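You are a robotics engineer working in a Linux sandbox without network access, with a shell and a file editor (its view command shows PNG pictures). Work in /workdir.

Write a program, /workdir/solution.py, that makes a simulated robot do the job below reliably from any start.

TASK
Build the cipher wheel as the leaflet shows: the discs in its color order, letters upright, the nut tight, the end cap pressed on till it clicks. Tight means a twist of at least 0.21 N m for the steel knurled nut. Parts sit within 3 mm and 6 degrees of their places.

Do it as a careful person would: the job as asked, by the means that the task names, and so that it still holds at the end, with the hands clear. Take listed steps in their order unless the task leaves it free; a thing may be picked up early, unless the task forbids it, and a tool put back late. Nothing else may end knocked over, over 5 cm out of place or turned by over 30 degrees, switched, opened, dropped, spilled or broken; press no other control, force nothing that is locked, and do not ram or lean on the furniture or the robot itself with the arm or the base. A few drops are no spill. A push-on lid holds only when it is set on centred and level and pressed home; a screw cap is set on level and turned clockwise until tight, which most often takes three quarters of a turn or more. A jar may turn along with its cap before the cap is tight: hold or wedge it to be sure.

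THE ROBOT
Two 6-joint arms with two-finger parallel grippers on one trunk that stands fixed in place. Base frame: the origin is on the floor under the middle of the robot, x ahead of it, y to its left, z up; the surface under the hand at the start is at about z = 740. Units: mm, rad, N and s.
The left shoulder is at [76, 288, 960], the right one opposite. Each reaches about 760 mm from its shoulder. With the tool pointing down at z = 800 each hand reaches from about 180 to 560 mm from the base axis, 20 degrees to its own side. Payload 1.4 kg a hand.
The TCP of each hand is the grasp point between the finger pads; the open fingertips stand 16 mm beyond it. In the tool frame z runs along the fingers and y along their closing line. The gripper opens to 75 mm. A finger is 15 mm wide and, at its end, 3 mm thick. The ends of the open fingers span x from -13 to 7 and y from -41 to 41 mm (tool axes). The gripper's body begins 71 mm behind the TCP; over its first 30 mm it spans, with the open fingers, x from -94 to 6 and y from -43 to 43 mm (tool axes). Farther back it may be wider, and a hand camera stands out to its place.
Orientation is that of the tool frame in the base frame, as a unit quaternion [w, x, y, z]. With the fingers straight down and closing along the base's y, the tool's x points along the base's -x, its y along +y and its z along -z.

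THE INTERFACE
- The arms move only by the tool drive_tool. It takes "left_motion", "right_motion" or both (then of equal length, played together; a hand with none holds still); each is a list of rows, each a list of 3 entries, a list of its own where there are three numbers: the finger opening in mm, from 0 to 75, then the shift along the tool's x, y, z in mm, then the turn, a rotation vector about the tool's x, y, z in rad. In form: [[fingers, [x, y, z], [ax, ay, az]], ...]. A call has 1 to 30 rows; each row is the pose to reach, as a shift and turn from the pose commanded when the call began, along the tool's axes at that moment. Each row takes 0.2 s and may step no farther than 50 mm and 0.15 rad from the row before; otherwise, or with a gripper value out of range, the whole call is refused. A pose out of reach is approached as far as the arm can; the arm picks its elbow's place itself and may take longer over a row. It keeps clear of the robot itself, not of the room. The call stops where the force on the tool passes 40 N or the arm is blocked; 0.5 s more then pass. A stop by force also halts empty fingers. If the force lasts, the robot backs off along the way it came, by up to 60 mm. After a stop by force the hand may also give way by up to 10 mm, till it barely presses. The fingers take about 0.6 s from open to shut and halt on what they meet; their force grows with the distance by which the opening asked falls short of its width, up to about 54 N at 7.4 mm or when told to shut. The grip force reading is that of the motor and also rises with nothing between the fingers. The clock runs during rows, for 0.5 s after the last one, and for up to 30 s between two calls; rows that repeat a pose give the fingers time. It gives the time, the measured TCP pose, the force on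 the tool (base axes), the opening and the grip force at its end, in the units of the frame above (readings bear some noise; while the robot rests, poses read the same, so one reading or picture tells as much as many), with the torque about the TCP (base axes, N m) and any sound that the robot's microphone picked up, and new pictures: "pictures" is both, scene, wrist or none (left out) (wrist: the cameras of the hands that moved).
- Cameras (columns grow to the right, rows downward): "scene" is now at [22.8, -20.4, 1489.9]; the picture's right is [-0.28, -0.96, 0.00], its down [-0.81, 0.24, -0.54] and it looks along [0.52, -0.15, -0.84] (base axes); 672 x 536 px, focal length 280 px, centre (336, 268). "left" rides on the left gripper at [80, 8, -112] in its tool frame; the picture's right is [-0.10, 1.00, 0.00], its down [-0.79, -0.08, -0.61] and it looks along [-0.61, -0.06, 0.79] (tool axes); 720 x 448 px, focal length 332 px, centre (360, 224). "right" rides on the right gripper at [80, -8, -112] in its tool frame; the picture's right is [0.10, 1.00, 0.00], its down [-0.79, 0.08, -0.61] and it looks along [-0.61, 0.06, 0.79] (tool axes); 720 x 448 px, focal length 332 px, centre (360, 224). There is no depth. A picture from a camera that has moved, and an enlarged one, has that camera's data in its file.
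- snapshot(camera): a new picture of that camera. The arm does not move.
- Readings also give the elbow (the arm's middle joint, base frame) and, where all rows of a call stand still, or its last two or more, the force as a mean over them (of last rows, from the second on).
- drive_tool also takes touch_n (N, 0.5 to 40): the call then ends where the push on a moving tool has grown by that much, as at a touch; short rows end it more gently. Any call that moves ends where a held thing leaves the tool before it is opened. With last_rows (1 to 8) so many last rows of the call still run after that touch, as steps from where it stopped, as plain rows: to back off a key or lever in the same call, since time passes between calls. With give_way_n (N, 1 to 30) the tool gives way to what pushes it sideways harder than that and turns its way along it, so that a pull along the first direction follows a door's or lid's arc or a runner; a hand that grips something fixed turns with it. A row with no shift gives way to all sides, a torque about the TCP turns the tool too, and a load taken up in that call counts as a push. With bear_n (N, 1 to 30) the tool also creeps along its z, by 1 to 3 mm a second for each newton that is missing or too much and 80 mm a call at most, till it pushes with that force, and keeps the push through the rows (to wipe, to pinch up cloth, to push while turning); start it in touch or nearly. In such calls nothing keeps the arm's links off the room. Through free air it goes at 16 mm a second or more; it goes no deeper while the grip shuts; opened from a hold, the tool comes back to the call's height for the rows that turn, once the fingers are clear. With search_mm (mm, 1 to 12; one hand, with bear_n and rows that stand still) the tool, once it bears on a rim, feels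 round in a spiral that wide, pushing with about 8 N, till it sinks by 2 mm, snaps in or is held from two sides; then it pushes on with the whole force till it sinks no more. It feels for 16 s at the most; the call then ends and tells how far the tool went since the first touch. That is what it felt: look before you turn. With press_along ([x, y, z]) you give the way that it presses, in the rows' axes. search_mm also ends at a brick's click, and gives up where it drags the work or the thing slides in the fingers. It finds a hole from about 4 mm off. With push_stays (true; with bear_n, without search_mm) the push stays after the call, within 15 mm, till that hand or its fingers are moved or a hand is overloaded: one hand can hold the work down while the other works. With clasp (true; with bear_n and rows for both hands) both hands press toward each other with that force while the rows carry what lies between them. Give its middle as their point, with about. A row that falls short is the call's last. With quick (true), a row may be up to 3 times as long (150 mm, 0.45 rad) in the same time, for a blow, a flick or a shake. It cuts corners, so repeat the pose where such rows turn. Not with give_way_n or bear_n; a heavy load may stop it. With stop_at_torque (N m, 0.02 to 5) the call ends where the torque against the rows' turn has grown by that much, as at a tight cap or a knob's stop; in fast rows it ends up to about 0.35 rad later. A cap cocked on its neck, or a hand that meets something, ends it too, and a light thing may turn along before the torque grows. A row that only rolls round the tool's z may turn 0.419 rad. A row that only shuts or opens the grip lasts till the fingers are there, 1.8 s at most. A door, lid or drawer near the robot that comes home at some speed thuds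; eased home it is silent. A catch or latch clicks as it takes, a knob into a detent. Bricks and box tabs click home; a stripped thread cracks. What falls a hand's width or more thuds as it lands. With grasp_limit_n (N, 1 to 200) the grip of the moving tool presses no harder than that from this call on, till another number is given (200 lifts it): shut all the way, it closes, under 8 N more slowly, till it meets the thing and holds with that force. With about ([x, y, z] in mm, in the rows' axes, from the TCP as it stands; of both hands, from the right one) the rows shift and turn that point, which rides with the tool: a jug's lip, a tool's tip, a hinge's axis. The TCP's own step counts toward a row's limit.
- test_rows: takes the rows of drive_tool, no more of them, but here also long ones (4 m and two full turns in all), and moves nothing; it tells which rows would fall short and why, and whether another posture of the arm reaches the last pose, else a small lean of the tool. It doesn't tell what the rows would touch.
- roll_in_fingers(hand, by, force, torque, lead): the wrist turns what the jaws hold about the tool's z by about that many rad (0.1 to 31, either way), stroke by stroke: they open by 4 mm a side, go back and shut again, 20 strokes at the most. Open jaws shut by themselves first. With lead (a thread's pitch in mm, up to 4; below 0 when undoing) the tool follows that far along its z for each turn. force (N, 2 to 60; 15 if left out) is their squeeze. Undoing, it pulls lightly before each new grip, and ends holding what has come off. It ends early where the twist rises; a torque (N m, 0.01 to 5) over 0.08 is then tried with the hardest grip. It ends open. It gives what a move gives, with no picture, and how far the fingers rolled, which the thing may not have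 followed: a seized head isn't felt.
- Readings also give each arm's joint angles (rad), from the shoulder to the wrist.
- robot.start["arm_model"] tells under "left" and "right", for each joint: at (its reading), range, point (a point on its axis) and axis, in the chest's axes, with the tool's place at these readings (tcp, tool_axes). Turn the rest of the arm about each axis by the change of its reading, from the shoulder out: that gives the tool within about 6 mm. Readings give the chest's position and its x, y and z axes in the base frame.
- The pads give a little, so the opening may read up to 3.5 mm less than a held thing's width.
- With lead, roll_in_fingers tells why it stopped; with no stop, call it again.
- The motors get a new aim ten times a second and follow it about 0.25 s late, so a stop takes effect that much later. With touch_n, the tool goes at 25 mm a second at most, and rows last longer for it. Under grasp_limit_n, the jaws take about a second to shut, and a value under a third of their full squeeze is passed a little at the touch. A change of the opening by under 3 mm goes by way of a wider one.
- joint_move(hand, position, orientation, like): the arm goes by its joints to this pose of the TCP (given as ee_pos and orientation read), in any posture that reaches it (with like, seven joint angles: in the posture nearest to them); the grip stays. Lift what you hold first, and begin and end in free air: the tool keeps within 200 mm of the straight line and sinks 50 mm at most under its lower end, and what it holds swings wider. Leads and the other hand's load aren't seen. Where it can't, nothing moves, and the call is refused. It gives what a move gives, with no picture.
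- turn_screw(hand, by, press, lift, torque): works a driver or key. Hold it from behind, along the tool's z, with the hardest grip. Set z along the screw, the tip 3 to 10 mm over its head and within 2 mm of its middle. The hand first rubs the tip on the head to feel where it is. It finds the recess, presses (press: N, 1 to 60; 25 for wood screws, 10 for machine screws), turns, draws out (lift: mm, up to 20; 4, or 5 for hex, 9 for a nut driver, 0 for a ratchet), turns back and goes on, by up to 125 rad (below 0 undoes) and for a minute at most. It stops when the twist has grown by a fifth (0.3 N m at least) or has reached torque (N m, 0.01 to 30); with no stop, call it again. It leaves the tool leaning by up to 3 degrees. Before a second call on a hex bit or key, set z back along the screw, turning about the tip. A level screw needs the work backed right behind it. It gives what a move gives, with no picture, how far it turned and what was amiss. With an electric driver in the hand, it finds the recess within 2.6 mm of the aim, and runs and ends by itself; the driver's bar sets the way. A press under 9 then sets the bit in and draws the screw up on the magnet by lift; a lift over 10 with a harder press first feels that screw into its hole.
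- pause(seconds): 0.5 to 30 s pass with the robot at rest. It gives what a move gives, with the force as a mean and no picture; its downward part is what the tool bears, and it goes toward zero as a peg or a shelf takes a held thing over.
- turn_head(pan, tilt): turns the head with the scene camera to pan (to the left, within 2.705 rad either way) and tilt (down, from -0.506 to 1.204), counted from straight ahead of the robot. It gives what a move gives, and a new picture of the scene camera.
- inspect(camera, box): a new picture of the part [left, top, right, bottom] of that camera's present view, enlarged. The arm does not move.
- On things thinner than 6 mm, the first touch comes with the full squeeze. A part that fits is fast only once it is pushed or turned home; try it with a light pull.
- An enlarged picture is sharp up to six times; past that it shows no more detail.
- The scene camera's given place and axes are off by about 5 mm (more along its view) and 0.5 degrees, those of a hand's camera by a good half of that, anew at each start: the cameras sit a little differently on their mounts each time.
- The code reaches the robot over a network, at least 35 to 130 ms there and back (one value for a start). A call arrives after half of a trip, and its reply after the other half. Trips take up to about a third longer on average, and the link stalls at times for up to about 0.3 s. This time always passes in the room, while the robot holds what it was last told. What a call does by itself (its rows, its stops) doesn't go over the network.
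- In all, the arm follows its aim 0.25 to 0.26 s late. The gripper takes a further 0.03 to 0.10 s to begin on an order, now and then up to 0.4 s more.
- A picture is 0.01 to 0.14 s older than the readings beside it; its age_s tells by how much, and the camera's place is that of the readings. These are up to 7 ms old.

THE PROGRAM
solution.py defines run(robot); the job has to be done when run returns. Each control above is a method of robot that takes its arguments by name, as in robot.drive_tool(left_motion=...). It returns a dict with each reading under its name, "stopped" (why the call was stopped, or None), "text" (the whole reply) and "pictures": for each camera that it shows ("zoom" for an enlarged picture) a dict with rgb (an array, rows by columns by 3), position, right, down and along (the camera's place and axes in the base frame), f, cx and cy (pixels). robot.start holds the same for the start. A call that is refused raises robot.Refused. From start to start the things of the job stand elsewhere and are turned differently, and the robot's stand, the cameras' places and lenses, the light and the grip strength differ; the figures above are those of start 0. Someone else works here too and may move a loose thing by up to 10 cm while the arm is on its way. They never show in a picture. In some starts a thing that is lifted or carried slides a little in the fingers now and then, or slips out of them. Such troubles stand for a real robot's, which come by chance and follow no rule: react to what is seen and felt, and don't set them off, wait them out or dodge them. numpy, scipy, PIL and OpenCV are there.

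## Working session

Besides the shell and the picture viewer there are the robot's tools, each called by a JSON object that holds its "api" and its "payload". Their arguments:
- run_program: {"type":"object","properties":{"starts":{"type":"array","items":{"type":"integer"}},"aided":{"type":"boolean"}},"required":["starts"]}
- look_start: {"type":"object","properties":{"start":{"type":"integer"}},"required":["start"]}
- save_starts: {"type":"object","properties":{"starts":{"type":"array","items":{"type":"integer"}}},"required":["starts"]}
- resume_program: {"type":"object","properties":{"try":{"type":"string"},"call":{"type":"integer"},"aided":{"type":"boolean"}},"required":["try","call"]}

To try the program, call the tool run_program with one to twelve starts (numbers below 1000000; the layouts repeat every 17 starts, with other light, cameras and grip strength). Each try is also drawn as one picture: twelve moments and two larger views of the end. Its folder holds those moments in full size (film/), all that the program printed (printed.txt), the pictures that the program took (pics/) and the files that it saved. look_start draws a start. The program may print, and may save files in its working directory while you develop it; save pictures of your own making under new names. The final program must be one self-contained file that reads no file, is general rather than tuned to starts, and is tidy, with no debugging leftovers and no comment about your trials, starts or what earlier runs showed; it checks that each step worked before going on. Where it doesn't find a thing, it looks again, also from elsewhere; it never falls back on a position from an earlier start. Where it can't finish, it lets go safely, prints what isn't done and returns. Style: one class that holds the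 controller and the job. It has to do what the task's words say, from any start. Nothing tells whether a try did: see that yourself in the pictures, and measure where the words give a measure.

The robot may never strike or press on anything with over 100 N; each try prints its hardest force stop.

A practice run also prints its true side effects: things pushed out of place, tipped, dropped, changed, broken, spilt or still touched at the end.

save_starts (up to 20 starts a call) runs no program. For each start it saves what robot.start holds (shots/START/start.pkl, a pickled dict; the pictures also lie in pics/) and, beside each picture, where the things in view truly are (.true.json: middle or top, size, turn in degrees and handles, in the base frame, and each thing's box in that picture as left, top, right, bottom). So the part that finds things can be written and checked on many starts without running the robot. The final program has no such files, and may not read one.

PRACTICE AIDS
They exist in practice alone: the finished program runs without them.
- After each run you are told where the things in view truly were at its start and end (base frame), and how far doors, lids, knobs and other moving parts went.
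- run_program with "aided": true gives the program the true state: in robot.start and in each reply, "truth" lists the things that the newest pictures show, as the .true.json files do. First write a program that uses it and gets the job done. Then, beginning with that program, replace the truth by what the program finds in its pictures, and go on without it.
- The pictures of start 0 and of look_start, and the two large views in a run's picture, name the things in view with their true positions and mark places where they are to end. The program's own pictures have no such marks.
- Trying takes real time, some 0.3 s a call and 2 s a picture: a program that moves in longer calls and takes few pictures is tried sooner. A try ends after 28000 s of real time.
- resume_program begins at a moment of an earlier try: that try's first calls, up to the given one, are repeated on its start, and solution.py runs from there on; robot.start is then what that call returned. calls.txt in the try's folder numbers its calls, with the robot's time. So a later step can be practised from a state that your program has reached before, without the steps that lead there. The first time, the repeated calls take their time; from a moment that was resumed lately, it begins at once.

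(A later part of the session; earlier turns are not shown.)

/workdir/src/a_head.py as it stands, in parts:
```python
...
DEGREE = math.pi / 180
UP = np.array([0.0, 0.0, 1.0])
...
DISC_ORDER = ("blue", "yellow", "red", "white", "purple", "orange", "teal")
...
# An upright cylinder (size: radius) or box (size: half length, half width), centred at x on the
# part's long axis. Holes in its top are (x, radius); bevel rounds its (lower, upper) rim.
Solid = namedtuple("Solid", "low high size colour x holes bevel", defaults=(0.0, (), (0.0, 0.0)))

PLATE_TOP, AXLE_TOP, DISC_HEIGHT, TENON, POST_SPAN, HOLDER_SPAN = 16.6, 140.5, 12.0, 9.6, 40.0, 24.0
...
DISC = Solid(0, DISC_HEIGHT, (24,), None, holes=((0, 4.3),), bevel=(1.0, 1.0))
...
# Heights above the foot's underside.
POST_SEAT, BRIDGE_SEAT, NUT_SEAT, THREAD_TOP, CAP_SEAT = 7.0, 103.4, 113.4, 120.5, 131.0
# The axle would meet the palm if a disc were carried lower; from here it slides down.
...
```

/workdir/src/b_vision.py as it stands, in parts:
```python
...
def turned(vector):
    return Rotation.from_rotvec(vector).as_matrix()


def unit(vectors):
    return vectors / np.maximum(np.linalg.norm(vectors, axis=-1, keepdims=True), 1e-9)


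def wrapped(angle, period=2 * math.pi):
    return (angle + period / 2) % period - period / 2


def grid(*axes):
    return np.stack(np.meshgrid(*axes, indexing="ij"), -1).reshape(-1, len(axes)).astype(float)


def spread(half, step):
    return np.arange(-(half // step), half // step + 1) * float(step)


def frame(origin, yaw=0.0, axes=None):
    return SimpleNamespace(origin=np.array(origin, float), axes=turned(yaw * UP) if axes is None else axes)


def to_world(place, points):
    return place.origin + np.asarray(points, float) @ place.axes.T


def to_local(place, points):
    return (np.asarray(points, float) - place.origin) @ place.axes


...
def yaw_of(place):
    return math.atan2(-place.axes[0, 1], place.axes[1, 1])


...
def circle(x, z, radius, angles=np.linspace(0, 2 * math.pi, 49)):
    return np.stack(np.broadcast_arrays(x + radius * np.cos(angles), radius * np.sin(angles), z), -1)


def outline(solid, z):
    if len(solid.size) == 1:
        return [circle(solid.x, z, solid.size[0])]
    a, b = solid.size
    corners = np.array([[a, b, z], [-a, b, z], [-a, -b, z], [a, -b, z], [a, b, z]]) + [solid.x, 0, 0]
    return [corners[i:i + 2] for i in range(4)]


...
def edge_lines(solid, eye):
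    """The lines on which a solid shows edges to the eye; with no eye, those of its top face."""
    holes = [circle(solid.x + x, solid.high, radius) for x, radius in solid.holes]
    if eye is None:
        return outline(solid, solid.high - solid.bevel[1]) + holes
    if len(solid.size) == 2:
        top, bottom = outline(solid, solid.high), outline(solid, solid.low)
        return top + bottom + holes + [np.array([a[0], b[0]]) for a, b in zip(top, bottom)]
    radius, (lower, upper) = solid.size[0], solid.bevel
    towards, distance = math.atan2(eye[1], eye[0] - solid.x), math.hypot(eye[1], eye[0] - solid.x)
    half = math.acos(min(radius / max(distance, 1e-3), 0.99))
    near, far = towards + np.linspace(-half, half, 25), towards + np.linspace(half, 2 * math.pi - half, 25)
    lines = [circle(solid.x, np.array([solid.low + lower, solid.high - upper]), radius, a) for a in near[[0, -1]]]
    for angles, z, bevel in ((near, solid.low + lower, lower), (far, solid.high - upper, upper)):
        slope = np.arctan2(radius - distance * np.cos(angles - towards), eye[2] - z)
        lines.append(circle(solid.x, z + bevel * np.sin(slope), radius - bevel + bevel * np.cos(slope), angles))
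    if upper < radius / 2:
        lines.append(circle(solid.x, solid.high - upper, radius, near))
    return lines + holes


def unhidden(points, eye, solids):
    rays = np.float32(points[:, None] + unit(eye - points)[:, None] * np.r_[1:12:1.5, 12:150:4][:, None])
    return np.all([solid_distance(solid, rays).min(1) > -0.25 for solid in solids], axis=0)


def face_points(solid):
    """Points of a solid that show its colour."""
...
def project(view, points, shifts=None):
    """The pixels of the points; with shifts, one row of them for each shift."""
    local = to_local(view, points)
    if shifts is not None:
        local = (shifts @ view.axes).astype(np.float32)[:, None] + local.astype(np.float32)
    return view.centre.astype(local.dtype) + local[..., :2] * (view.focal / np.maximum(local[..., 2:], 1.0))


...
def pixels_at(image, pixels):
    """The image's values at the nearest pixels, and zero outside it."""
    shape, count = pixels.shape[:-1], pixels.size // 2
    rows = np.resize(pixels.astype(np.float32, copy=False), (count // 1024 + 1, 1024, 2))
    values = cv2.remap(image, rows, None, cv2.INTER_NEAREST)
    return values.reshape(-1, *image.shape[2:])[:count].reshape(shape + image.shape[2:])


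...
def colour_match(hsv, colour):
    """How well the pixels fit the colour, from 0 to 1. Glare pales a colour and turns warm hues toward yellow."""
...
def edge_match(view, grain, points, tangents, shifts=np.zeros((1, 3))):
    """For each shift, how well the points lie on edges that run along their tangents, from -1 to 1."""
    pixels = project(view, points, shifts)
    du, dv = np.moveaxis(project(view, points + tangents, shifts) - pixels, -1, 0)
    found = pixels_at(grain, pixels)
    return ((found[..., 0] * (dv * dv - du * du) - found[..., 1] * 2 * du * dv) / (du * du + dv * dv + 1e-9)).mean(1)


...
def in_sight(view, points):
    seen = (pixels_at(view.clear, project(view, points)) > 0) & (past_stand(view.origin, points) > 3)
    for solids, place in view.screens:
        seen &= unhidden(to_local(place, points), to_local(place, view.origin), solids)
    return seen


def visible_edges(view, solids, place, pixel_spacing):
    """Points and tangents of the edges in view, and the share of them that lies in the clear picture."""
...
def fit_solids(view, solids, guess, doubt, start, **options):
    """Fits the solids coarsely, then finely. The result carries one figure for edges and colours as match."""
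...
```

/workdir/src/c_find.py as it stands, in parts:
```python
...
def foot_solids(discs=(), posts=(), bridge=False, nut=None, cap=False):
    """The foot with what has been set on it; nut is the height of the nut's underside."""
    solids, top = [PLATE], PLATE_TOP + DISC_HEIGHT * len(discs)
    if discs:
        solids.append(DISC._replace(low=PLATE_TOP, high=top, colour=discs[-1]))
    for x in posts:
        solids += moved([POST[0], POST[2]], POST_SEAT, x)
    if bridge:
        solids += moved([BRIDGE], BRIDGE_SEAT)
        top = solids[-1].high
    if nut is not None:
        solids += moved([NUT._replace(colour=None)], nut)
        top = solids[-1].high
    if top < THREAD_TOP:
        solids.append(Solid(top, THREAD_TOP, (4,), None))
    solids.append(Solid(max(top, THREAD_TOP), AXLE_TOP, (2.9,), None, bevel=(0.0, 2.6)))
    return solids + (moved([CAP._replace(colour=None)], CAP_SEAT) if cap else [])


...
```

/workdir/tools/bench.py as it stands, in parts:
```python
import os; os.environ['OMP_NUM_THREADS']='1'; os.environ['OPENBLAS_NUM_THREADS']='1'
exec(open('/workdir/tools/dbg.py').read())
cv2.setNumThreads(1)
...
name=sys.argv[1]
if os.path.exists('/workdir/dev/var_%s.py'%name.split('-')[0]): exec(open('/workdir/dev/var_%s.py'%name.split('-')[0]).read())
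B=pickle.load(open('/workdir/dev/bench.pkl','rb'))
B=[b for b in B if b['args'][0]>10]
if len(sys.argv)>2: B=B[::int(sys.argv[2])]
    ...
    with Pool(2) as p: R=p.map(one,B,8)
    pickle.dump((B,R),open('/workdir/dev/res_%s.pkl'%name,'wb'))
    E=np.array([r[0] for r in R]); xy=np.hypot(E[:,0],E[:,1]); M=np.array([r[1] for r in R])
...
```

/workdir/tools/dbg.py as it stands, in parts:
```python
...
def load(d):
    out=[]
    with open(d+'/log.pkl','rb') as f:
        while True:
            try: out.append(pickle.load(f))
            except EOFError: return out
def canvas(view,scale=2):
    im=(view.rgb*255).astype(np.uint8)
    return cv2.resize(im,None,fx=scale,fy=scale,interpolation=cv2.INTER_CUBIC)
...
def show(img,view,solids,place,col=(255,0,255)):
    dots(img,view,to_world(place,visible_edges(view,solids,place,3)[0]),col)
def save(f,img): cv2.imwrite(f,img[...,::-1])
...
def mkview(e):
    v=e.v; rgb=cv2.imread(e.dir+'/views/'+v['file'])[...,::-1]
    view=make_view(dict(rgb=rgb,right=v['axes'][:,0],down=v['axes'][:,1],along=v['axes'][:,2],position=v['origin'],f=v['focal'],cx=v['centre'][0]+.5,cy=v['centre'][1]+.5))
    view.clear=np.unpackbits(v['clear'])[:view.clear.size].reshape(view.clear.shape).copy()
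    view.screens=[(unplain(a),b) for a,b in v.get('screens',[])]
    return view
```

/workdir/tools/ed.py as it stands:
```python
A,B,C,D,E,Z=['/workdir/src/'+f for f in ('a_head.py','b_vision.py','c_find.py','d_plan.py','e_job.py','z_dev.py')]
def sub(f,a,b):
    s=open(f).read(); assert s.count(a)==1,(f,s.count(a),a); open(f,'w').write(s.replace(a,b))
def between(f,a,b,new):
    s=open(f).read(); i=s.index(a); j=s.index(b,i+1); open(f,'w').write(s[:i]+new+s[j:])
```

```bash
cd /workdir && python3 - <<'E'
exec(open('tools/dbg.py').read())
B,R=pickle.load(open('dev/res_base.pkl','rb')); _,R2=pickle.load(open('dev/res_base-p.pkl','rb'))
E=np.array([r[0] for r in R]); E2=np.array([r[0] for r in R2])
s=np.maximum(np.hypot(E[:,0],E[:,1])+.3*abs(E[:,2]),np.hypot(E2[:,0],E2[:,1])+.3*abs(E2[:,2]))
for i in np.argsort(-s)[:70]:
    if B[i]['dir'][5:] in('018_start43',): continue
    print(B[i]['dir'][5:]+':'+str(B[i]['n']),B[i]['key'][:6],E[i],'%.2f'%R[i][1],E2[i],'%.2f'%R2[i][1])
E
```

```text
022_start50:124 brass  [  5.3   34.06 -27.08] 0.35 [  5.32  34.05 -27.09] 0.35
018_start40:48 blue c [-22.46   9.     4.25] 0.64 [-23.33   9.4    4.78] 0.65
018_start40:39 blue c [-18.09   6.44   4.44] 0.69 [-18.34   6.55   4.37] 0.69
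016_start34:34 blue c [-5.52 -4.33 -1.04] 0.26 [  3.7  -13.8    6.72] 0.15
018_start38:26 blue c [ 5.2  -1.77  0.14] 0.66 [ 9.75 -4.46 -0.08] 0.60
021_start52:108 brass  [-0.23 -3.11 -2.15] 0.38 [-0.47 -9.45 -2.96] 0.44
022_start48:138 brass  [ 9.07 -3.08 -1.11] 0.31 [ 1.35 -0.43 -1.17] 0.30
021_start43:101 teal c [ 0.23 -0.29 -0.3 ] 0.62 [ 8.58 -2.28  3.2 ] 0.61
021_start52:98 teal c [ 1.72 -1.6   0.89] 0.47 [ 6.2  -4.77  2.88] 0.69
024_start57:188 teal c [ 7.92 -1.49  1.94] 0.45 [ 8.11 -1.38  1.51] 0.44
021_start52:86 orange [ 1.13 -0.96  4.01] 0.63 [ 4.22 -5.92  3.07] 0.65
024_start57:245 teal c [ 7.81 -1.4   0.61] 0.43 [ 7.78 -1.36  0.68] 0.43
024_start57:132 teal c [ 6.93 -2.58  0.81] 0.43 [ 6.93 -2.59  0.73] 0.43
022_start39:151 knurle [ 1.25 -1.45 -0.33] 0.45 [ 5.88 -3.94 -0.65] 0.41
024_start57:356 teal c [ 2.94 -6.39  0.68] 0.43 [ 2.88 -6.34  0.83] 0.43
024_start69:22 blue c [-0.13 -0.33  0.29] 0.58 [ 4.15 -4.74  2.96] 0.54
018_start52:100 teal c [ 4.99 -4.11  1.55] 0.56 [ 5.07 -4.27  1.44] 0.56
018_start38:22 blue c [ 4.05 -1.18  0.3 ] 0.66 [ 5.77 -2.49  0.58] 0.65
021_start52:189 knurle [-0.06 -2.02 -0.23] 0.44 [-0.05 -6.23 -0.67] 0.44
021_start52:44 red ci [ 4.59 -4.19  0.39] 0.71 [ 2.   -2.16 -0.93] 0.72
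021_start40:90 orange [-2.99 -3.08  6.27] 0.40 [-1.51 -3.27  5.04] 0.39
018_start52:110 teal c [ 4.6  -3.71  0.81] 0.61 [ 4.41 -3.58  0.75] 0.61
021_start45:292 end ca [ 0.54  0.62 -0.4 ] 0.36 [ 4.4  -2.89 -2.75] 0.36
024_start55:22 blue c [ 4.01 -1.73 -0.09] 0.56 [ 5.44 -2.26 -0.08] 0.53
016_start24:138 teal c [ 4.65 -2.91  0.71] 0.61 [ 4.75 -3.02  0.62] 0.61
024_start57:113 orange [ 3.33 -1.05  7.74] 0.48 [-0.75  0.98  0.19] 0.47
018_start38:32 blue c [ 4.62 -2.92  0.78] 0.64 [ 3.53 -2.32  1.01] 0.65
021_start45:165 brass  [ 2.1  -4.87 -0.91] 0.70 [ 2.11 -4.13 -0.6 ] 0.71
018_start52:104 teal c [ 4.12 -3.18  1.13] 0.60 [ 3.91 -2.98  1.08] 0.60
018_start44:239 end ca [ 2.06 -1.51 -1.75] 0.34 [ 4.29 -2.72 -1.17] 0.33
022_start54:152 brass  [ 5.05 -1.44 -0.33] 0.36 [ 5.12 -1.39 -0.34] 0.35
016_start24:142 teal c [ 4.   -2.74  0.46] 0.61 [ 4.2  -2.74  0.51] 0.61
024_start57:298 teal c [ 2.36 -4.08 -1.34] 0.37 [ 0.54 -0.34 -0.93] 0.44
021_start47:236 end ca [ 3.04 -2.58 -3.23] 0.43 [ 3.01 -2.56 -3.19] 0.43
016_start24:134 teal c [ 4.21 -2.13  0.37] 0.61 [ 0.1   0.63 -0.66] 0.55
018_start40:30 blue c [-2.54  2.    1.46] 0.64 [-3.56  2.47  1.43] 0.64
021_start40:303 end ca [ 3.12  2.05 -3.19] 0.39 [ 3.16  2.05 -3.22] 0.39
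021_start46:22 blue c [-0.57 -3.44 -0.19] 0.66 [-0.19 -4.51  0.39] 0.66
021_start45:115 brass  [ 0.28  4.18 -1.4 ] 0.52 [ 0.19  3.65 -2.  ] 0.50
021_start36:329 end ca [ 2.54 -3.07 -2.06] 0.38 [ 2.53 -3.02 -2.01] 0.37
016_start24:195 knurle [-0.33 -4.28 -0.19] 0.37 [-0.54  0.1  -0.7 ] 0.37
022_start46:76 red ci [-2.82 -1.52 -2.5 ] 0.58 [-3.12 -1.78 -2.41] 0.58
021_start40:251 end ca [ 2.49  2.64 -2.18] 0.40 [ 2.51  2.61 -2.17] 0.40
021_start52:22 blue c [ 1.84 -1.32  1.99] 0.66 [ 2.66 -2.11  2.65] 0.66
021_start43:31 blue c [-0.74 -2.7  -1.35] 0.60 [-1.03 -3.33 -1.78] 0.60
022_start46:42 yellow [-3.17  2.01 -0.87] 0.57 [-2.35  1.44 -0.3 ] 0.58
024_start56:145 teal c [-0.57  0.4   0.35] 0.53 [ 3.31 -1.43  0.71] 0.53
022_start46:27 blue c [ 2.11 -2.16  2.09] 0.56 [ 2.05 -2.09  2.09] 0.57
022_start50:24 blue c [-3.13  0.35  1.35] 0.62 [-3.2   0.39  1.37] 0.62
021_start36:149 brass  [ 2.69 -0.55 -2.8 ] 0.41 [ 2.67 -0.5  -2.77] 0.41
018_start36:82 yellow [-2.05  1.61 -0.17] 0.21 [-2.57  2.19 -0.36] 0.21
021_start52:60 white  [ 1.69 -1.86  0.86] 0.68 [ 2.1  -2.37  1.03] 0.67
021_start47:118 teal c [ 0.8  -2.84  1.56] 0.57 [ 0.76 -2.87  1.55] 0.57
022_start41:32 blue c [-1.69 -1.13  1.24] 0.59 [-2.36 -1.52  2.08] 0.58
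024_start67:23 blue c [-0.65  0.1   1.95] 0.59 [-2.56  0.97  2.31] 0.58
```

```bash
cd /workdir && python3 - <<'E'
s=open('tools/bench.py').read()
s=s.replace("B=[b for b in B if b['args'][0]>10]","B=[b for b in B if b['args'][0]>10 and not (b['dir'][5:] in('018_start43','016_start34') or b['dir'][5:]=='018_start40' and b['n']<60 or (b['dir'][5:],b['n'])==('022_start50',124))]")
s=s.replace("[:12]:","[:int(os.environ.get('TOP',8))]:")
open('tools/bench.py','w').write(s)
E
cat > dev/var_bands.py <<'E'
_edge_lines=edge_lines
def edge_lines(solid,eye):
    lines=_edge_lines(solid,eye)
    if eye is not None and solid.size==DISC.size and solid.high-solid.low>13:
        towards, distance = math.atan2(eye[1], eye[0]), math.hypot(eye[1], eye[0])
        half = math.acos(min(24 / max(distance, 1e-3), 0.99))
        near=towards + np.linspace(-half, half, 25)
        lines+=[circle(0,z,24,near) for z in np.arange(solid.low+12,solid.high-1,12)]
    return lines
E
python3 tools/bench.py base-p; python3 tools/bench.py bands-p
```

```text
base-p 358 xy p50/90/97 [1.15 3.27 6.4 ]  >3: 39 >4.5: 24 | z mean -0.5  |z| p50/90/97 [0.74 2.01 2.99] >5: 1 | match p3/10/50 [0.32 0.37 0.56] | 0.41s
   018_start38:26 blue cipher [ 9.75 -4.46 -0.08] 0.60
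   021_start52:108 brass post [-0.47 -9.45 -2.96] 0.44
   021_start43:101 teal cipher [ 8.58 -2.28  3.2 ] 0.61
   021_start52:98 teal cipher [ 6.2  -4.77  2.88] 0.69
   024_start57:188 teal cipher [ 8.11 -1.38  1.51] 0.44
   021_start52:86 orange cipher [ 4.22 -5.92  3.07] 0.65
   024_start57:245 teal cipher [ 7.78 -1.36  0.68] 0.43
   024_start57:132 teal cipher [ 6.93 -2.59  0.73] 0.43
bands-p 358 xy p50/90/97 [1.12 3.   6.29]  >3: 36 >4.5: 21 | z mean -0.5  |z| p50/90/97 [0.74 2.02 2.91] >5: 1 | match p3/10/50 [0.33 0.38 0.56] | 0.48s
   018_start38:26 blue cipher [ 9.75 -4.46 -0.08] 0.60
   021_start52:86 orange cipher [ 5.89 -6.98  3.71] 0.63
   021_start45:90 orange cipher [5.48 7.45 2.3 ] 0.59
   021_start52:98 teal cipher [ 6.35 -5.02  2.87] 0.64
   024_start57:188 teal cipher [ 8.43 -1.25  1.31] 0.45
   016_start24:142 teal cipher [ 6.93 -4.27  1.06] 0.58
   024_start57:245 teal cipher [ 8.11 -1.5   0.61] 0.42
   018_start44:81 white cipher [-5.69  4.32  2.85] 0.56
```

```bash
cd /workdir && cat > tools/showbench.py <<'E'
exec(open('/workdir/tools/dbg.py').read())
import os
name=sys.argv[1]
if os.path.exists('/workdir/dev/var_%s.py'%name.split('-')[0]): exec(open('/workdir/dev/var_%s.py'%name.split('-')[0]).read())
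B,R=pickle.load(open('/workdir/dev/res_%s.pkl'%name,'rb')); ims=[]
keys={b['dir'][5:]+':'+str(b['n']):i for i,b in enumerate(B)}
for k in sys.argv[2:]:
    b,r=B[keys[k]],R[keys[k]]; view=mkview(SimpleNamespace(v=b['v'],dir=b['dir'])); im=canvas(view,2)
    show(im,view,foot_solids(DISC_ORDER[:b['nd']],b['posts'],b['bridge'],b['nut']),r[4])
    im=np.ascontiguousarray(im[0:440,480:1000]); cv2.putText(im,k+' %s'%r[0].round(1),(5,430),0,.6,(255,255,0),2); ims.append(im)
while len(ims)%3: ims.append(ims[0]*0)
save('/workdir/view/p1.png',np.vstack([np.hstack(ims[i:i+3]) for i in range(0,len(ims),3)]))
E
python3 tools/showbench.py bands-p 018_start38:26 021_start52:86 021_start45:90 021_start52:98 016_start24:142 018_start44:81 024_start55:22 021_start45:165 022_start54:152
```

```text
(no output)
```

View /workdir/view/p1.png

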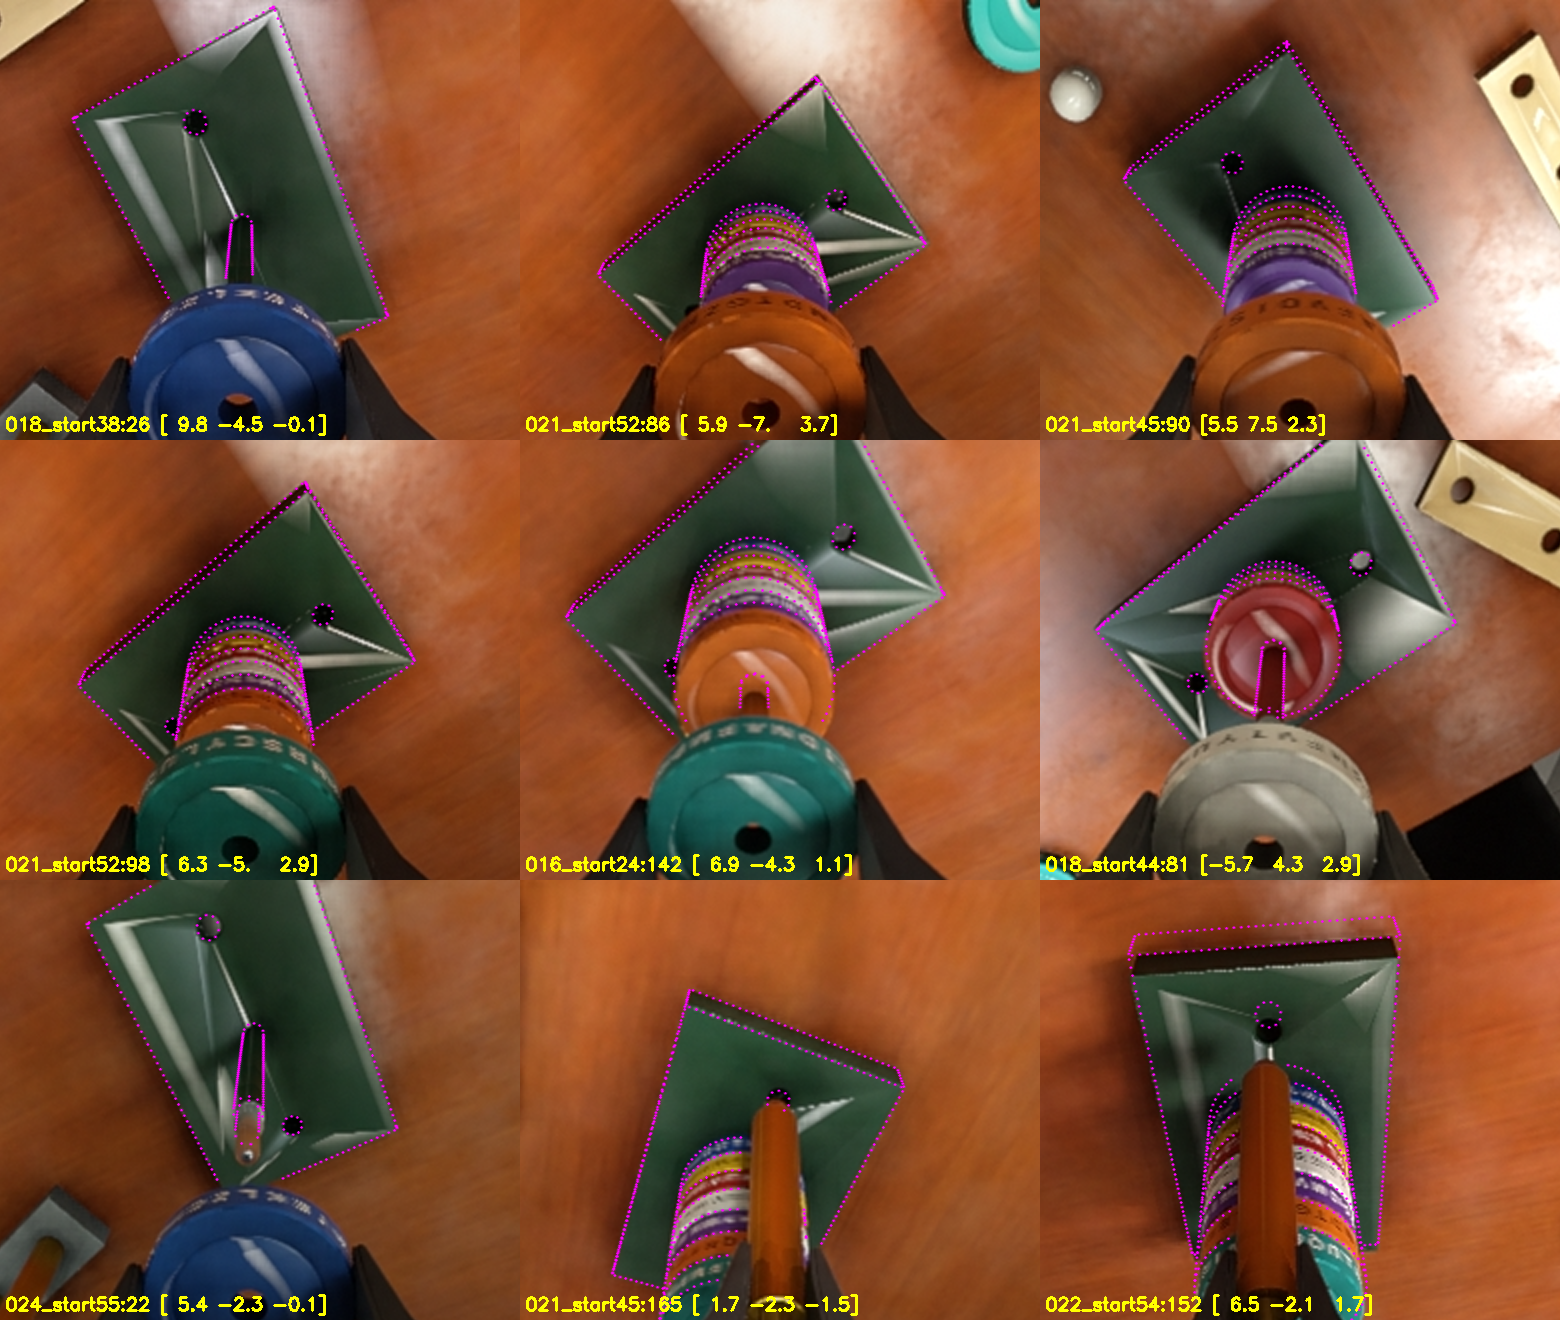

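```bash
cd /workdir && cp -r src src_v6 && python3 - <<'E'
exec(open('tools/dbg.py').read())
# mean picture along the axle, for fits that agree with the truth
B,R=pickle.load(open('dev/res_base.pkl','rb'))
strips=[]
for b,r in zip(B,R):
    if b['bridge'] or np.hypot(*r[0][:2])>0.8 or abs(r[0][2])>1 or 'cipher' not in b['key']: continue
    view=mkview(SimpleNamespace(v=b['v'],dir=b['dir'])); f=r[4]
    eye=to_local(f,view.origin); d=unit(eye*[1,1,0]); s=np.cross(UP,d)
    if not in_sight(view,to_world(f,[[0,0,141]]))[0]: continue
    zs=np.arange(90,150,.25); ss=np.arange(-8,8,.25)
    P=zs[:,None,None]*UP+ss[None,:,None]*s+d*np.sqrt(np.maximum(16-ss**2,0))[None,:,None]*0
    px=project(view,to_world(f,P.reshape(-1,3))).reshape(len(zs),len(ss),2).astype(np.float32)
    im=cv2.remap(view.rgb,px[...,0],px[...,1],cv2.INTER_CUBIC)[::-1]
    im=np.ascontiguousarray(np.uint8(np.clip(im,0,1)*255)); cv2.putText(im,'%d'%np.degrees(math.atan2(np.hypot(*eye[:2]),eye[2]-120)),(0,235),0,.4,(255,255,255),1)
    strips.append((np.hypot(*eye[:2])/(eye[2]-120),im))
strips=[s for _,s in sorted(strips,key=lambda s:s[0])]
print(len(strips)); strips=strips[::len(strips)//24+1]
im=cv2.resize(np.hstack(strips),None,fx=1,fy=2)
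for z in range(90,150,10): cv2.line(im,(0,int((150-z)*8)),(im.shape[1],int((150-z)*8)),(0,255,0),1); cv2.putText(im,str(z),(0,int((150-z)*8)),0,.4,(255,255,0),1)
save('view/p1.png',im)
E
```

```text
31
```

View /workdir/view/p1.png

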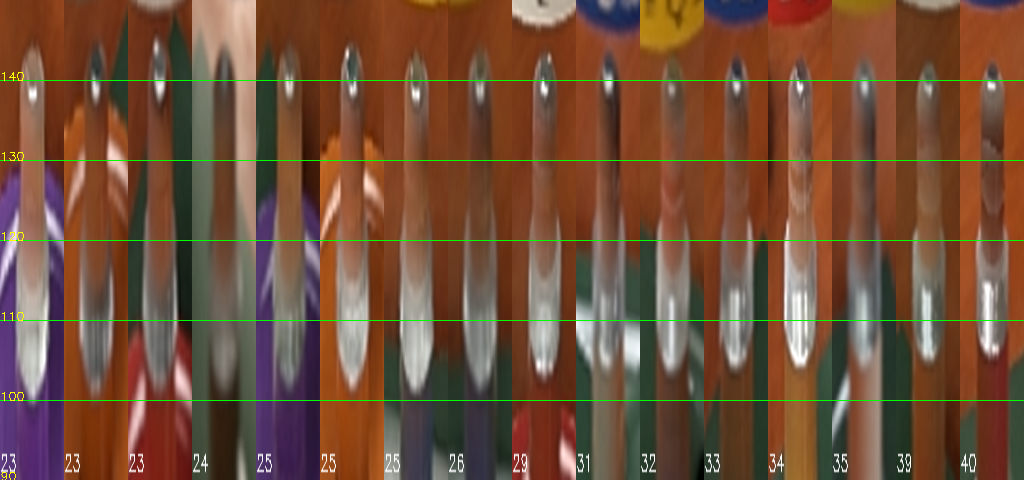

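```bash
cd /workdir && python3 - <<'E'
exec(open('tools/ed.py').read())
sub(A,'''# part's long axis. Holes in its top are (x, radius); bevel rounds its (lower, upper) rim.
Solid = namedtuple("Solid", "low high size colour x holes bevel", defaults=(0.0, (), (0.0, 0.0)))''',
'''# part's long axis. Holes in its top are (x, radius); bevel rounds its (lower, upper) rim; bands are
# the colours of its side, from the bottom up.
Solid = namedtuple("Solid", "low high size colour x holes bevel bands", defaults=(0.0, (), (0.0, 0.0), ()))''')
sub(A,"POST_SEAT, BRIDGE_SEAT, NUT_SEAT, THREAD_TOP, CAP_SEAT = 7.0, 103.4, 113.4, 120.5, 131.0","POST_SEAT, BRIDGE_SEAT, THREAD_BOTTOM, NUT_SEAT, THREAD_TOP, CAP_SEAT = 7.0, 103.4, 110.4, 113.4, 120.5, 131.0")
sub(B,'''        lines.append(circle(solid.x, solid.high - upper, radius, near))
    return lines + holes''','''        lines.append(circle(solid.x, solid.high - upper, radius, near))
    seams = np.linspace(solid.low, solid.high, len(solid.bands) + 1)[1:-1]
    return lines + holes + [circle(solid.x, z, radius, near) for z in seams]''')
sub(C,'''DISC._replace(low=PLATE_TOP, high=top, colour=discs[-1]))''','''DISC._replace(low=PLATE_TOP, high=top, colour=discs[-1], bands=tuple(discs)))''')
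sub(C,'''    if top < THREAD_TOP:
        solids.append(Solid(top, THREAD_TOP, (4,), None))''','''    for low, high in ((top, THREAD_BOTTOM), (max(top, THREAD_BOTTOM), THREAD_TOP)):
        if low < high:
            solids.append(Solid(low, high, (4,), None))''')
E
cat > dev/var_col.py <<'E'
OPT=dict(ring=1,bands=1,lean=1,starts=3,minpts=2,thread=1)
for kv in os.environ.get('OPT','').split():
    k,v=kv.split('='); OPT[k]=float(v)
def along(lines, spacing):
    points, tangents = [], []
    for line in lines:
        run = np.r_[0, np.cumsum(np.linalg.norm(np.diff(line, axis=0), axis=1))]
        count = max(int(OPT['minpts']) if len(line)>2 else 2, round(run[-1] / spacing))
        at = (np.arange(count) + 0.5) * run[-1] / count
        before, after = (np.stack([np.interp(at + d, run, c) for c in line.T], -1) for d in (-0.2, 0.2))
        points.append((before + after) / 2)
        tangents.append(unit(after - before))
    return np.vstack(points), np.vstack(tangents)
def patches(view,solids,place):
    """[(colour, local points)]"""
    eye=to_local(place,view.origin); out=[]
    for s in solids:
        towards=math.atan2(eye[1],eye[0]-s.x)+np.linspace(-.8,.8,7)
        if len(s.size)==2 and OPT['ring']:
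            out.append((s.colour,along(outline(s._replace(size=np.subtract(s.size,2.5)),s.high),sum(s.size)/8)[0],1))
        elif s.holes and s.colour: out.append((s.colour,face_points(s),1))
        elif s.colour: out.append((s.colour,np.vstack([circle(s.x,z,s.size[0],towards[2:5]) for z in np.linspace(s.low+3,s.high-3,4)]),.5))
        if s.low==THREAD_BOTTOM and OPT['thread']:
            out.append(('steel',np.vstack([circle(s.x,z,s.size[0],towards[2:5]) for z in (s.low+1.5,s.low+5,s.high-1.5)]),.5*OPT['thread']))
        if OPT['bands']:
            for k,c in enumerate(s.bands):
                out.append((c,np.vstack([circle(0,s.low+12*k+z,24,towards) for z in (3,9)]),OPT['bands']*.25))
    res=[]
    for c,p,w in out:
        keep=unhidden(p,eye,solids)&in_sight(view,to_world(place,p))
        if keep.sum()>2: res.append((c,p[keep],w*keep.mean()**.5))
    return res
def colour_score(view,ps,axes,origins):
    if not ps: return np.zeros(len(origins))
    if not hasattr(view,'shades'): view.shades={}
    for c,p,w in ps:
        if c not in view.shades: view.shades[c]=colour_match(view.hsv,c).astype(np.float32)
    return np.average([pixels_at(view.shades[c],project(view,p@axes.T,origins)).mean(1) for c,p,w in ps],axis=0,weights=[w for c,p,w in ps])
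def locate(view, solids, guess, reach, rise, lean):
    yaws = spread(8, 4) * DEGREE
    turn = 0.1
    origins = guess.origin + grid(spread(reach, 2.5), spread(reach, 2.5), spread(rise, 4))
    grain = cv2.GaussianBlur(view.grain, (0, 0), OPT.get('blur',2.0)) * view.clear[..., None]
    points, tangents, _ = visible_edges(view, solids, guess, 4)
    keep = slice(None, None, len(points) // int(OPT.get('np',160)) + 1); points, tangents = points[keep], tangents[keep]
    ps=patches(view,solids,guess); cands=[]
    for pitch in (np.array([-2,-1,0,1,2])*lean if OPT['lean'] else [0]):
        for yaw in yaws:
            axes=turned(pitch*unit(view.axes[:,0]*[1,1,0]))@guess.axes@turned(yaw*UP)
            sc=edge_match(view,grain,points@axes.T,tangents@axes.T,origins)+OPT.get('cw',.3)*colour_score(view,ps,axes,origins)
            for k in np.argsort(-sc)[:20]: cands.append((sc[k],frame(origins[k],axes=axes)))
    cands.sort(key=lambda c:-c[0]); starts=[]
    probe=np.array([[0,0,0],[0,0,140.]])
    for s,c in cands:
        if all(abs(project(view,to_world(c,probe))-project(view,to_world(o,probe))).max()>OPT.get('apart',5) for o in starts): starts.append(c)
        if len(starts)>=OPT['starts']: break
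    doubt = [reach, reach, rise, lean, lean, turn]
    fits = [fit_solids(view, solids, guess, doubt, start) for start in [guess]+starts]
    for f in fits:
        pts,tg,share=visible_edges(view,solids,f,3)
        f.edges=edge_match(view,view.grain,to_world(f,pts),tg@f.axes.T)[0]
        f.colour=colour_score(view,patches(view,solids,f),f.axes,f.origin[None])[0]
    best=max(fits, key=lambda f: (f.edges+OPT.get('sw',1)*f.colour) / (1 + abs(wrapped(yaw_of(f) - yaw_of(guess)))))
    best.all=[SimpleNamespace(**vars(f)) for f in fits]
    return best
E
python3 tools/bench.py new-p;  python3 tools/bench.py col-p
```

```text
new-p 358 xy p50/90/97 [0.99 2.67 6.37]  >3: 32 >4.5: 17 | z mean -0.5  |z| p50/90/97 [0.7  2.02 2.88] >5: 0 | match p3/10/50 [0.33 0.38 0.56] | 0.51s
   018_start38:26 blue cipher [ 9.77 -4.54 -0.09] 0.60
   021_start52:86 orange cipher [ 5.89 -6.98  3.71] 0.63
   021_start45:90 orange cipher [5.48 7.45 2.3 ] 0.59
   016_start24:142 teal cipher [ 7.85 -4.47  1.63] 0.57
   021_start52:98 teal cipher [ 6.35 -5.02  2.87] 0.64
   024_start57:188 teal cipher [ 8.34 -1.49  1.24] 0.44
   024_start57:245 teal cipher [ 8.07 -1.44  0.67] 0.42
   024_start55:22 blue cipher [ 7.12 -3.12 -0.16] 0.50
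col-p 358 xy p50/90/97 [0.97 2.12 3.68]  >3: 19 >4.5: 7 | z mean -0.5  |z| p50/90/97 [0.67 1.9  3.08] >5: 4 | match p3/10/50 [0.32 0.37 0.56] | 0.67s
   018_start38:32 blue cipher [ 5.84  3.6  13.81] 0.49
   018_start38:26 blue cipher [ 9.72 -4.47 -0.07] 0.59
   018_start36:241 purple cipher [-8.02 -5.44 -1.42] 0.51
   018_start36:286 purple cipher [-7.97 -4.42 -2.82] 0.48
   021_start40:90 orange cipher [-5.98  5.29  5.04] 0.35
   018_start38:22 blue cipher [ 5.87 -2.49  0.65] 0.64
   024_start57:113 orange cipher [2.18 0.65 9.32] 0.43
   021_start47:236 end cap [ 2.88 -2.45 -3.32] 0.43
```

```bash
cd /workdir && python3 tools/showbench.py col-p 018_start38:32 018_start36:241 021_start40:90 018_start38:22 024_start57:113 021_start47:236; for o in "starts=6" "starts=6 minpts=7" "starts=6 cw=0.6 np=300"; do echo "$o"; OPT="$o" TOP=6 python3 tools/bench.py col-2-p; done
```

```text
starts=6
col-2-p 358 xy p50/90/97 [0.97 2.15 3.87]  >3: 19 >4.5: 8 | z mean -0.5  |z| p50/90/97 [0.66 1.89 2.89] >5: 2 | match p3/10/50 [0.32 0.37 0.56] | 1.26s
   018_start38:32 blue cipher [ 5.84  3.6  13.81] 0.49
   018_start36:205 purple cipher [-8.93 -5.32 -1.91] 0.48
   018_start38:26 blue cipher [ 9.71 -4.48 -0.06] 0.60
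   018_start36:241 purple cipher [-8.02 -5.44 -1.42] 0.51
   018_start36:286 purple cipher [-7.97 -4.42 -2.82] 0.48
   021_start40:90 orange cipher [-4.85  4.57  4.88] 0.34
starts=6 minpts=7
col-2-p 358 xy p50/90/97 [0.93 2.16 4.08]  >3: 19 >4.5: 9 | z mean -0.5  |z| p50/90/97 [0.65 1.85 2.95] >5: 2 | match p3/10/50 [0.32 0.37 0.55] | 0.85s
   018_start38:32 blue cipher [ 5.97  3.61 13.77] 0.48
   018_start36:205 purple cipher [-8.89 -5.52 -2.03] 0.48
   018_start38:26 blue cipher [ 9.67 -4.47 -0.06] 0.59
   018_start36:241 purple cipher [-8.3  -5.64 -1.33] 0.51
   018_start36:286 purple cipher [-8.03 -4.47 -2.73] 0.48
   021_start40:90 orange cipher [-4.85  4.57  4.88] 0.33
starts=6 cw=0.6 np=300
Still running in the background as job /tmp/bash_jobs.1000/4a49d2aa7bdf (pid 9184).
```

View /workdir/view/p1.png

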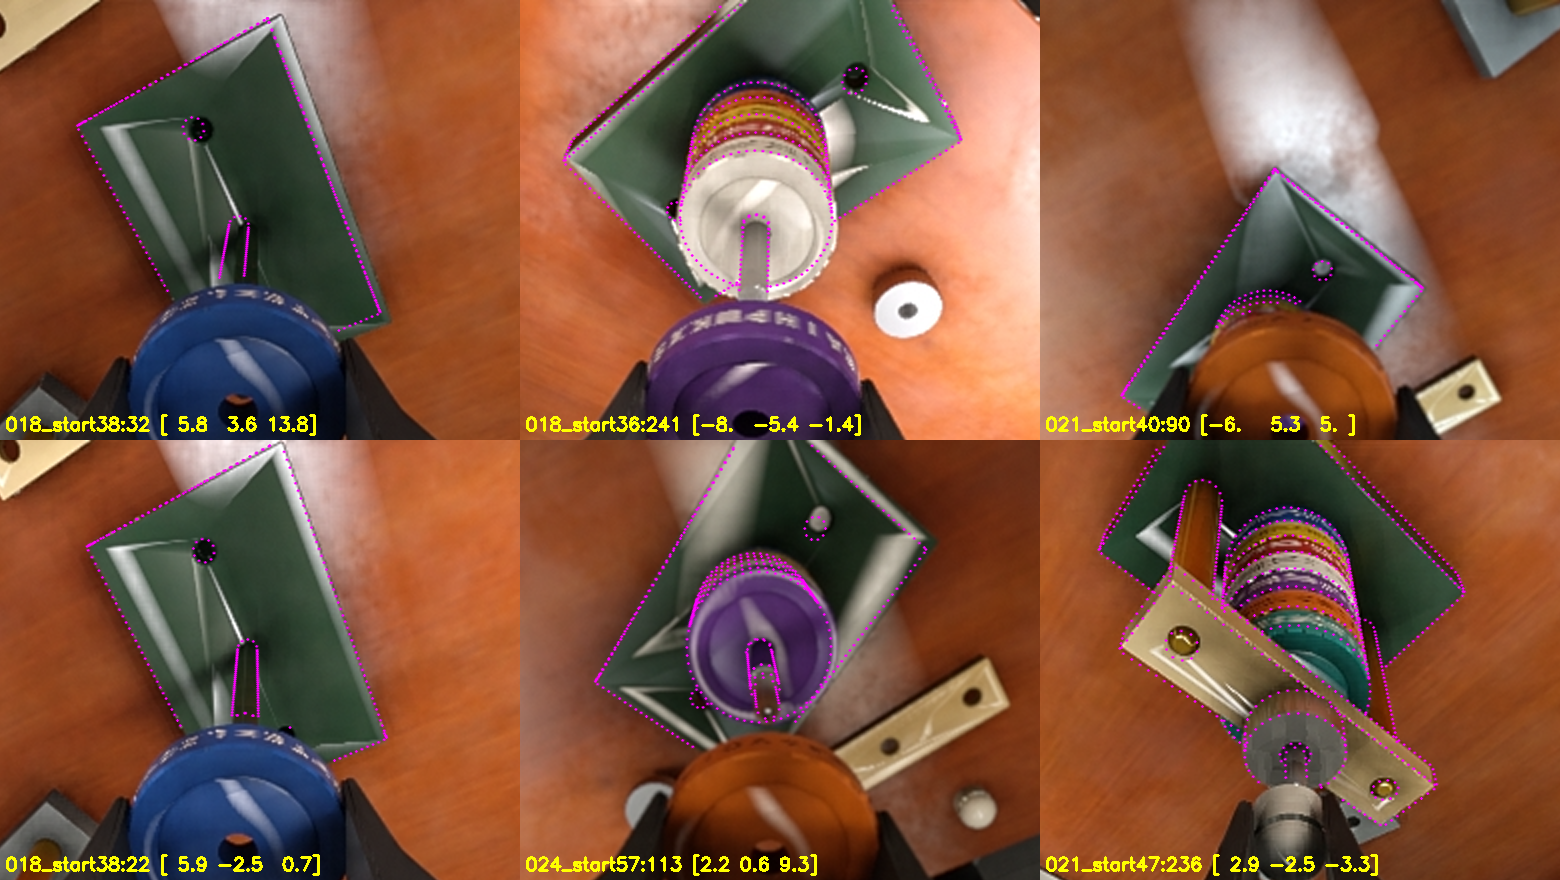

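```bash
cd /workdir && sleep 100; cat /tmp/bash_jobs.1000/4a49d2aa7bdf/stdout | tail -8; OPT="ring=0 starts=5 minpts=7" TOP=10 python3 tools/bench.py col-3-p; cat > tools/selw.py <<'E'
exec(open('/workdir/tools/dbg.py').read())
B,R=pickle.load(open('/workdir/dev/res_%s.pkl'%sys.argv[1],'rb'))
def err(b,fit):
    y=yaw_of(fit); y+=wrapped(b['yaw']-y,math.pi)
    e=(to_local(fit,b['mid'])-b['rel']@turned(y*UP)); return np.hypot(*e[:2])+.3*abs(e[2])
def rep(n,f):
    e=np.array([err(b,max(r[4].all,key=lambda p:f(p,b))) for b,r in zip(B,R)]); print(n,np.percentile(e,[50,90,97]),(e>3.5).sum(),(e>5).sum(),'%.3f'%np.minimum(e,8).mean())
rep('oracle',lambda p,b:-err(b,p))
rep('match',lambda p,b:p.match)
for w in (0,.3,.6,1,2): rep('edges+%.1f'%w,lambda p,b:p.edges+w*p.colour)
for w in (.3,.6,1,2): rep('qual+%.1f'%w,lambda p,b:p.quality+w*p.colour)
for w in (.6,1,2,3): rep('both+%.1f'%w,lambda p,b:p.quality+p.edges+w*p.colour)
rep('prod',lambda p,b:p.edges*(.4+.6*p.colour)); rep('prod2',lambda p,b:p.edges*p.colour)
E
python3 tools/selw.py col-3-p; python3 tools/selw.py col-2-p
```

```text
starts=6 cw=0.6 np=300
col-2-p 358 xy p50/90/97 [0.97 2.16 3.75]  >3: 18 >4.5: 6 | z mean -0.5  |z| p50/90/97 [0.68 1.88 2.95] >5: 3 | match p3/10/50 [0.32 0.37 0.56] | 1.18s
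   018_start36:205 purple cipher [-8.93 -5.32 -1.91] 0.48
   018_start38:26 blue cipher [ 9.71 -4.48 -0.06] 0.60
   018_start36:241 purple cipher [-8.02 -5.44 -1.42] 0.51
   018_start36:286 purple cipher [-7.97 -4.42 -2.82] 0.48
   018_start38:32 blue cipher [-4.79  2.56 14.22] 0.45
   018_start38:22 blue cipher [ 5.89 -2.46  0.62] 0.63
col-3-p 358 xy p50/90/97 [0.93 2.1  4.08]  >3: 20 >4.5: 8 | z mean -0.6  |z| p50/90/97 [0.67 2.03 3.27] >5: 5 | match p3/10/50 [0.32 0.37 0.55] | 1.08s
   018_start36:205 purple cipher [-8.89 -5.52 -2.03] 0.48
   018_start36:252 purple cipher [-8.1  -5.21 -3.9 ] 0.50
   018_start38:26 blue cipher [ 9.69 -4.44 -0.07] 0.59
   018_start36:241 purple cipher [-8.3  -5.64 -1.33] 0.51
   018_start36:273 purple cipher [-7.62 -3.41 -4.58] 0.48
   024_start57:113 orange cipher [ 6.91 -2.02  8.2 ] 0.46
   018_start38:22 blue cipher [ 5.88 -2.49  0.59] 0.63
   021_start40:90 orange cipher [-4.09  2.47  5.64] 0.34
   018_start36:286 purple cipher [  0.14   1.15 -13.7 ] 0.51
   018_start36:291 purple cipher [  0.73   0.62 -13.44] 0.50
oracle [1.06 2.28 3.83] 14 2 1.289
match [1.16 2.72 4.99] 22 11 1.509
edges+0.0 [1.14 2.47 4.17] 16 6 1.396
edges+0.3 [1.14 2.45 4.14] 15 4 1.381
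edges+0.6 [1.16 2.52 4.47] 19 7 1.449
edges+1.0 [1.17 2.92 7.14] 27 14 1.589
edges+2.0 [1.2  4.17 9.82] 40 25 1.816
qual+0.3 [1.13 2.49 4.32] 17 6 1.409
qual+0.6 [1.14 2.49 4.32] 17 5 1.413
qual+1.0 [1.14 2.53 4.51] 19 6 1.440
qual+2.0 [1.14 2.58 4.64] 20 6 1.453
both+0.6 [1.13 2.49 4.32] 17 6 1.407
both+1.0 [1.13 2.49 4.32] 17 5 1.409
both+2.0 [1.14 2.51 4.47] 19 6 1.434
both+3.0 [1.15 2.7  4.76] 22 8 1.487
prod [1.15 2.47 4.17] 16 5 1.404
prod2 [1.17 2.92 7.14] 26 14 1.583
oracle [1.1  2.17 3.51] 11 2 1.291
match [1.17 2.72 5.35] 23 12 1.545
edges+0.0 [1.16 2.46 4.14] 15 3 1.404
edges+0.3 [1.15 2.47 4.09] 15 2 1.396
edges+0.6 [1.16 2.5  4.02] 15 3 1.406
edges+1.0 [1.18 2.88 4.72] 22 10 1.544
edges+2.0 [ 1.24  4.59 10.12] 46 34 1.962
qual+0.3 [1.15 2.46 4.26] 15 5 1.406
qual+0.6 [1.15 2.48 4.26] 15 5 1.409
qual+1.0 [1.16 2.51 4.13] 15 5 1.418
qual+2.0 [1.16 2.53 4.02] 15 5 1.438
both+0.6 [1.15 2.46 4.24] 15 5 1.409
both+1.0 [1.15 2.48 4.11] 15 4 1.402
both+2.0 [1.16 2.51 4.02] 15 4 1.415
both+3.0 [1.17 2.53 4.02] 15 5 1.433
prod [1.16 2.5  4.07] 16 3 1.407
prod2 [1.18 2.76 4.56] 21 8 1.512
```

```bash
cd /workdir && OPT="cw=0 sw=0 starts=5 np=300" TOP=8 python3 tools/bench.py col-4-p; python3 tools/selw.py col-4-p | head -5; OPT="cw=0 sw=0 starts=5 np=300 blur=1.3 minpts=7" TOP=8 python3 tools/bench.py col-5-p; python3 tools/selw.py col-5-p | head -5
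```

```text
col-4-p 358 xy p50/90/97 [0.94 2.09 3.73]  >3: 18 >4.5: 6 | z mean -0.5  |z| p50/90/97 [0.68 1.91 2.89] >5: 2 | match p3/10/50 [0.32 0.37 0.56] | 1.23s
   018_start38:26 blue cipher [ 9.75 -4.53 -0.07] 0.60
   021_start40:90 orange cipher [-5.98  5.29  5.04] 0.35
   021_start52:86 orange cipher [ 6.   -4.36  1.23] 0.66
   018_start38:22 blue cipher [ 5.85 -2.51  0.63] 0.63
   021_start52:60 white cipher [ 3.75 -4.49  2.18] 0.66
   021_start47:236 end cap [ 2.87 -2.44 -3.29] 0.43
   021_start40:303 end cap [ 3.1   2.06 -3.34] 0.39
   021_start46:22 blue cipher [-0.1  -4.51  0.36] 0.66
oracle [1.1  2.26 3.9 ] 15 2 1.315
match [1.18 2.76 5.46] 25 13 1.552
edges+0.0 [1.14 2.53 4.24] 18 5 1.431
edges+0.3 [1.14 2.52 4.14] 17 3 1.406
edges+0.6 [1.15 2.52 4.15] 18 3 1.421
col-5-p 358 xy p50/90/97 [0.92 2.03 3.56]  >3: 16 >4.5: 5 | z mean -0.5  |z| p50/90/97 [0.66 1.87 2.9 ] >5: 2 | match p3/10/50 [0.32 0.37 0.56] | 1.10s
   018_start38:26 blue cipher [ 9.71 -4.49 -0.07] 0.59
   021_start40:90 orange cipher [-5.98  5.29  5.04] 0.34
   021_start52:86 orange cipher [ 6.   -4.36  1.23] 0.66
   018_start38:22 blue cipher [ 5.83 -2.46  0.6 ] 0.63
   021_start52:60 white cipher [ 3.27 -3.77  1.95] 0.65
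   021_start47:236 end cap [ 2.86 -2.46 -3.36] 0.43
   021_start40:303 end cap [ 3.06  2.07 -3.34] 0.39
   021_start46:22 blue cipher [-0.17 -4.48  0.35] 0.66
oracle [1.06 2.14 3.81] 13 3 1.275
match [1.16 2.78 5.49] 24 13 1.540
edges+0.0 [1.12 2.5  4.16] 16 5 1.383
edges+0.3 [1.13 2.5  4.14] 16 4 1.370
edges+0.6 [1.13 2.5  4.16] 17 4 1.382
```

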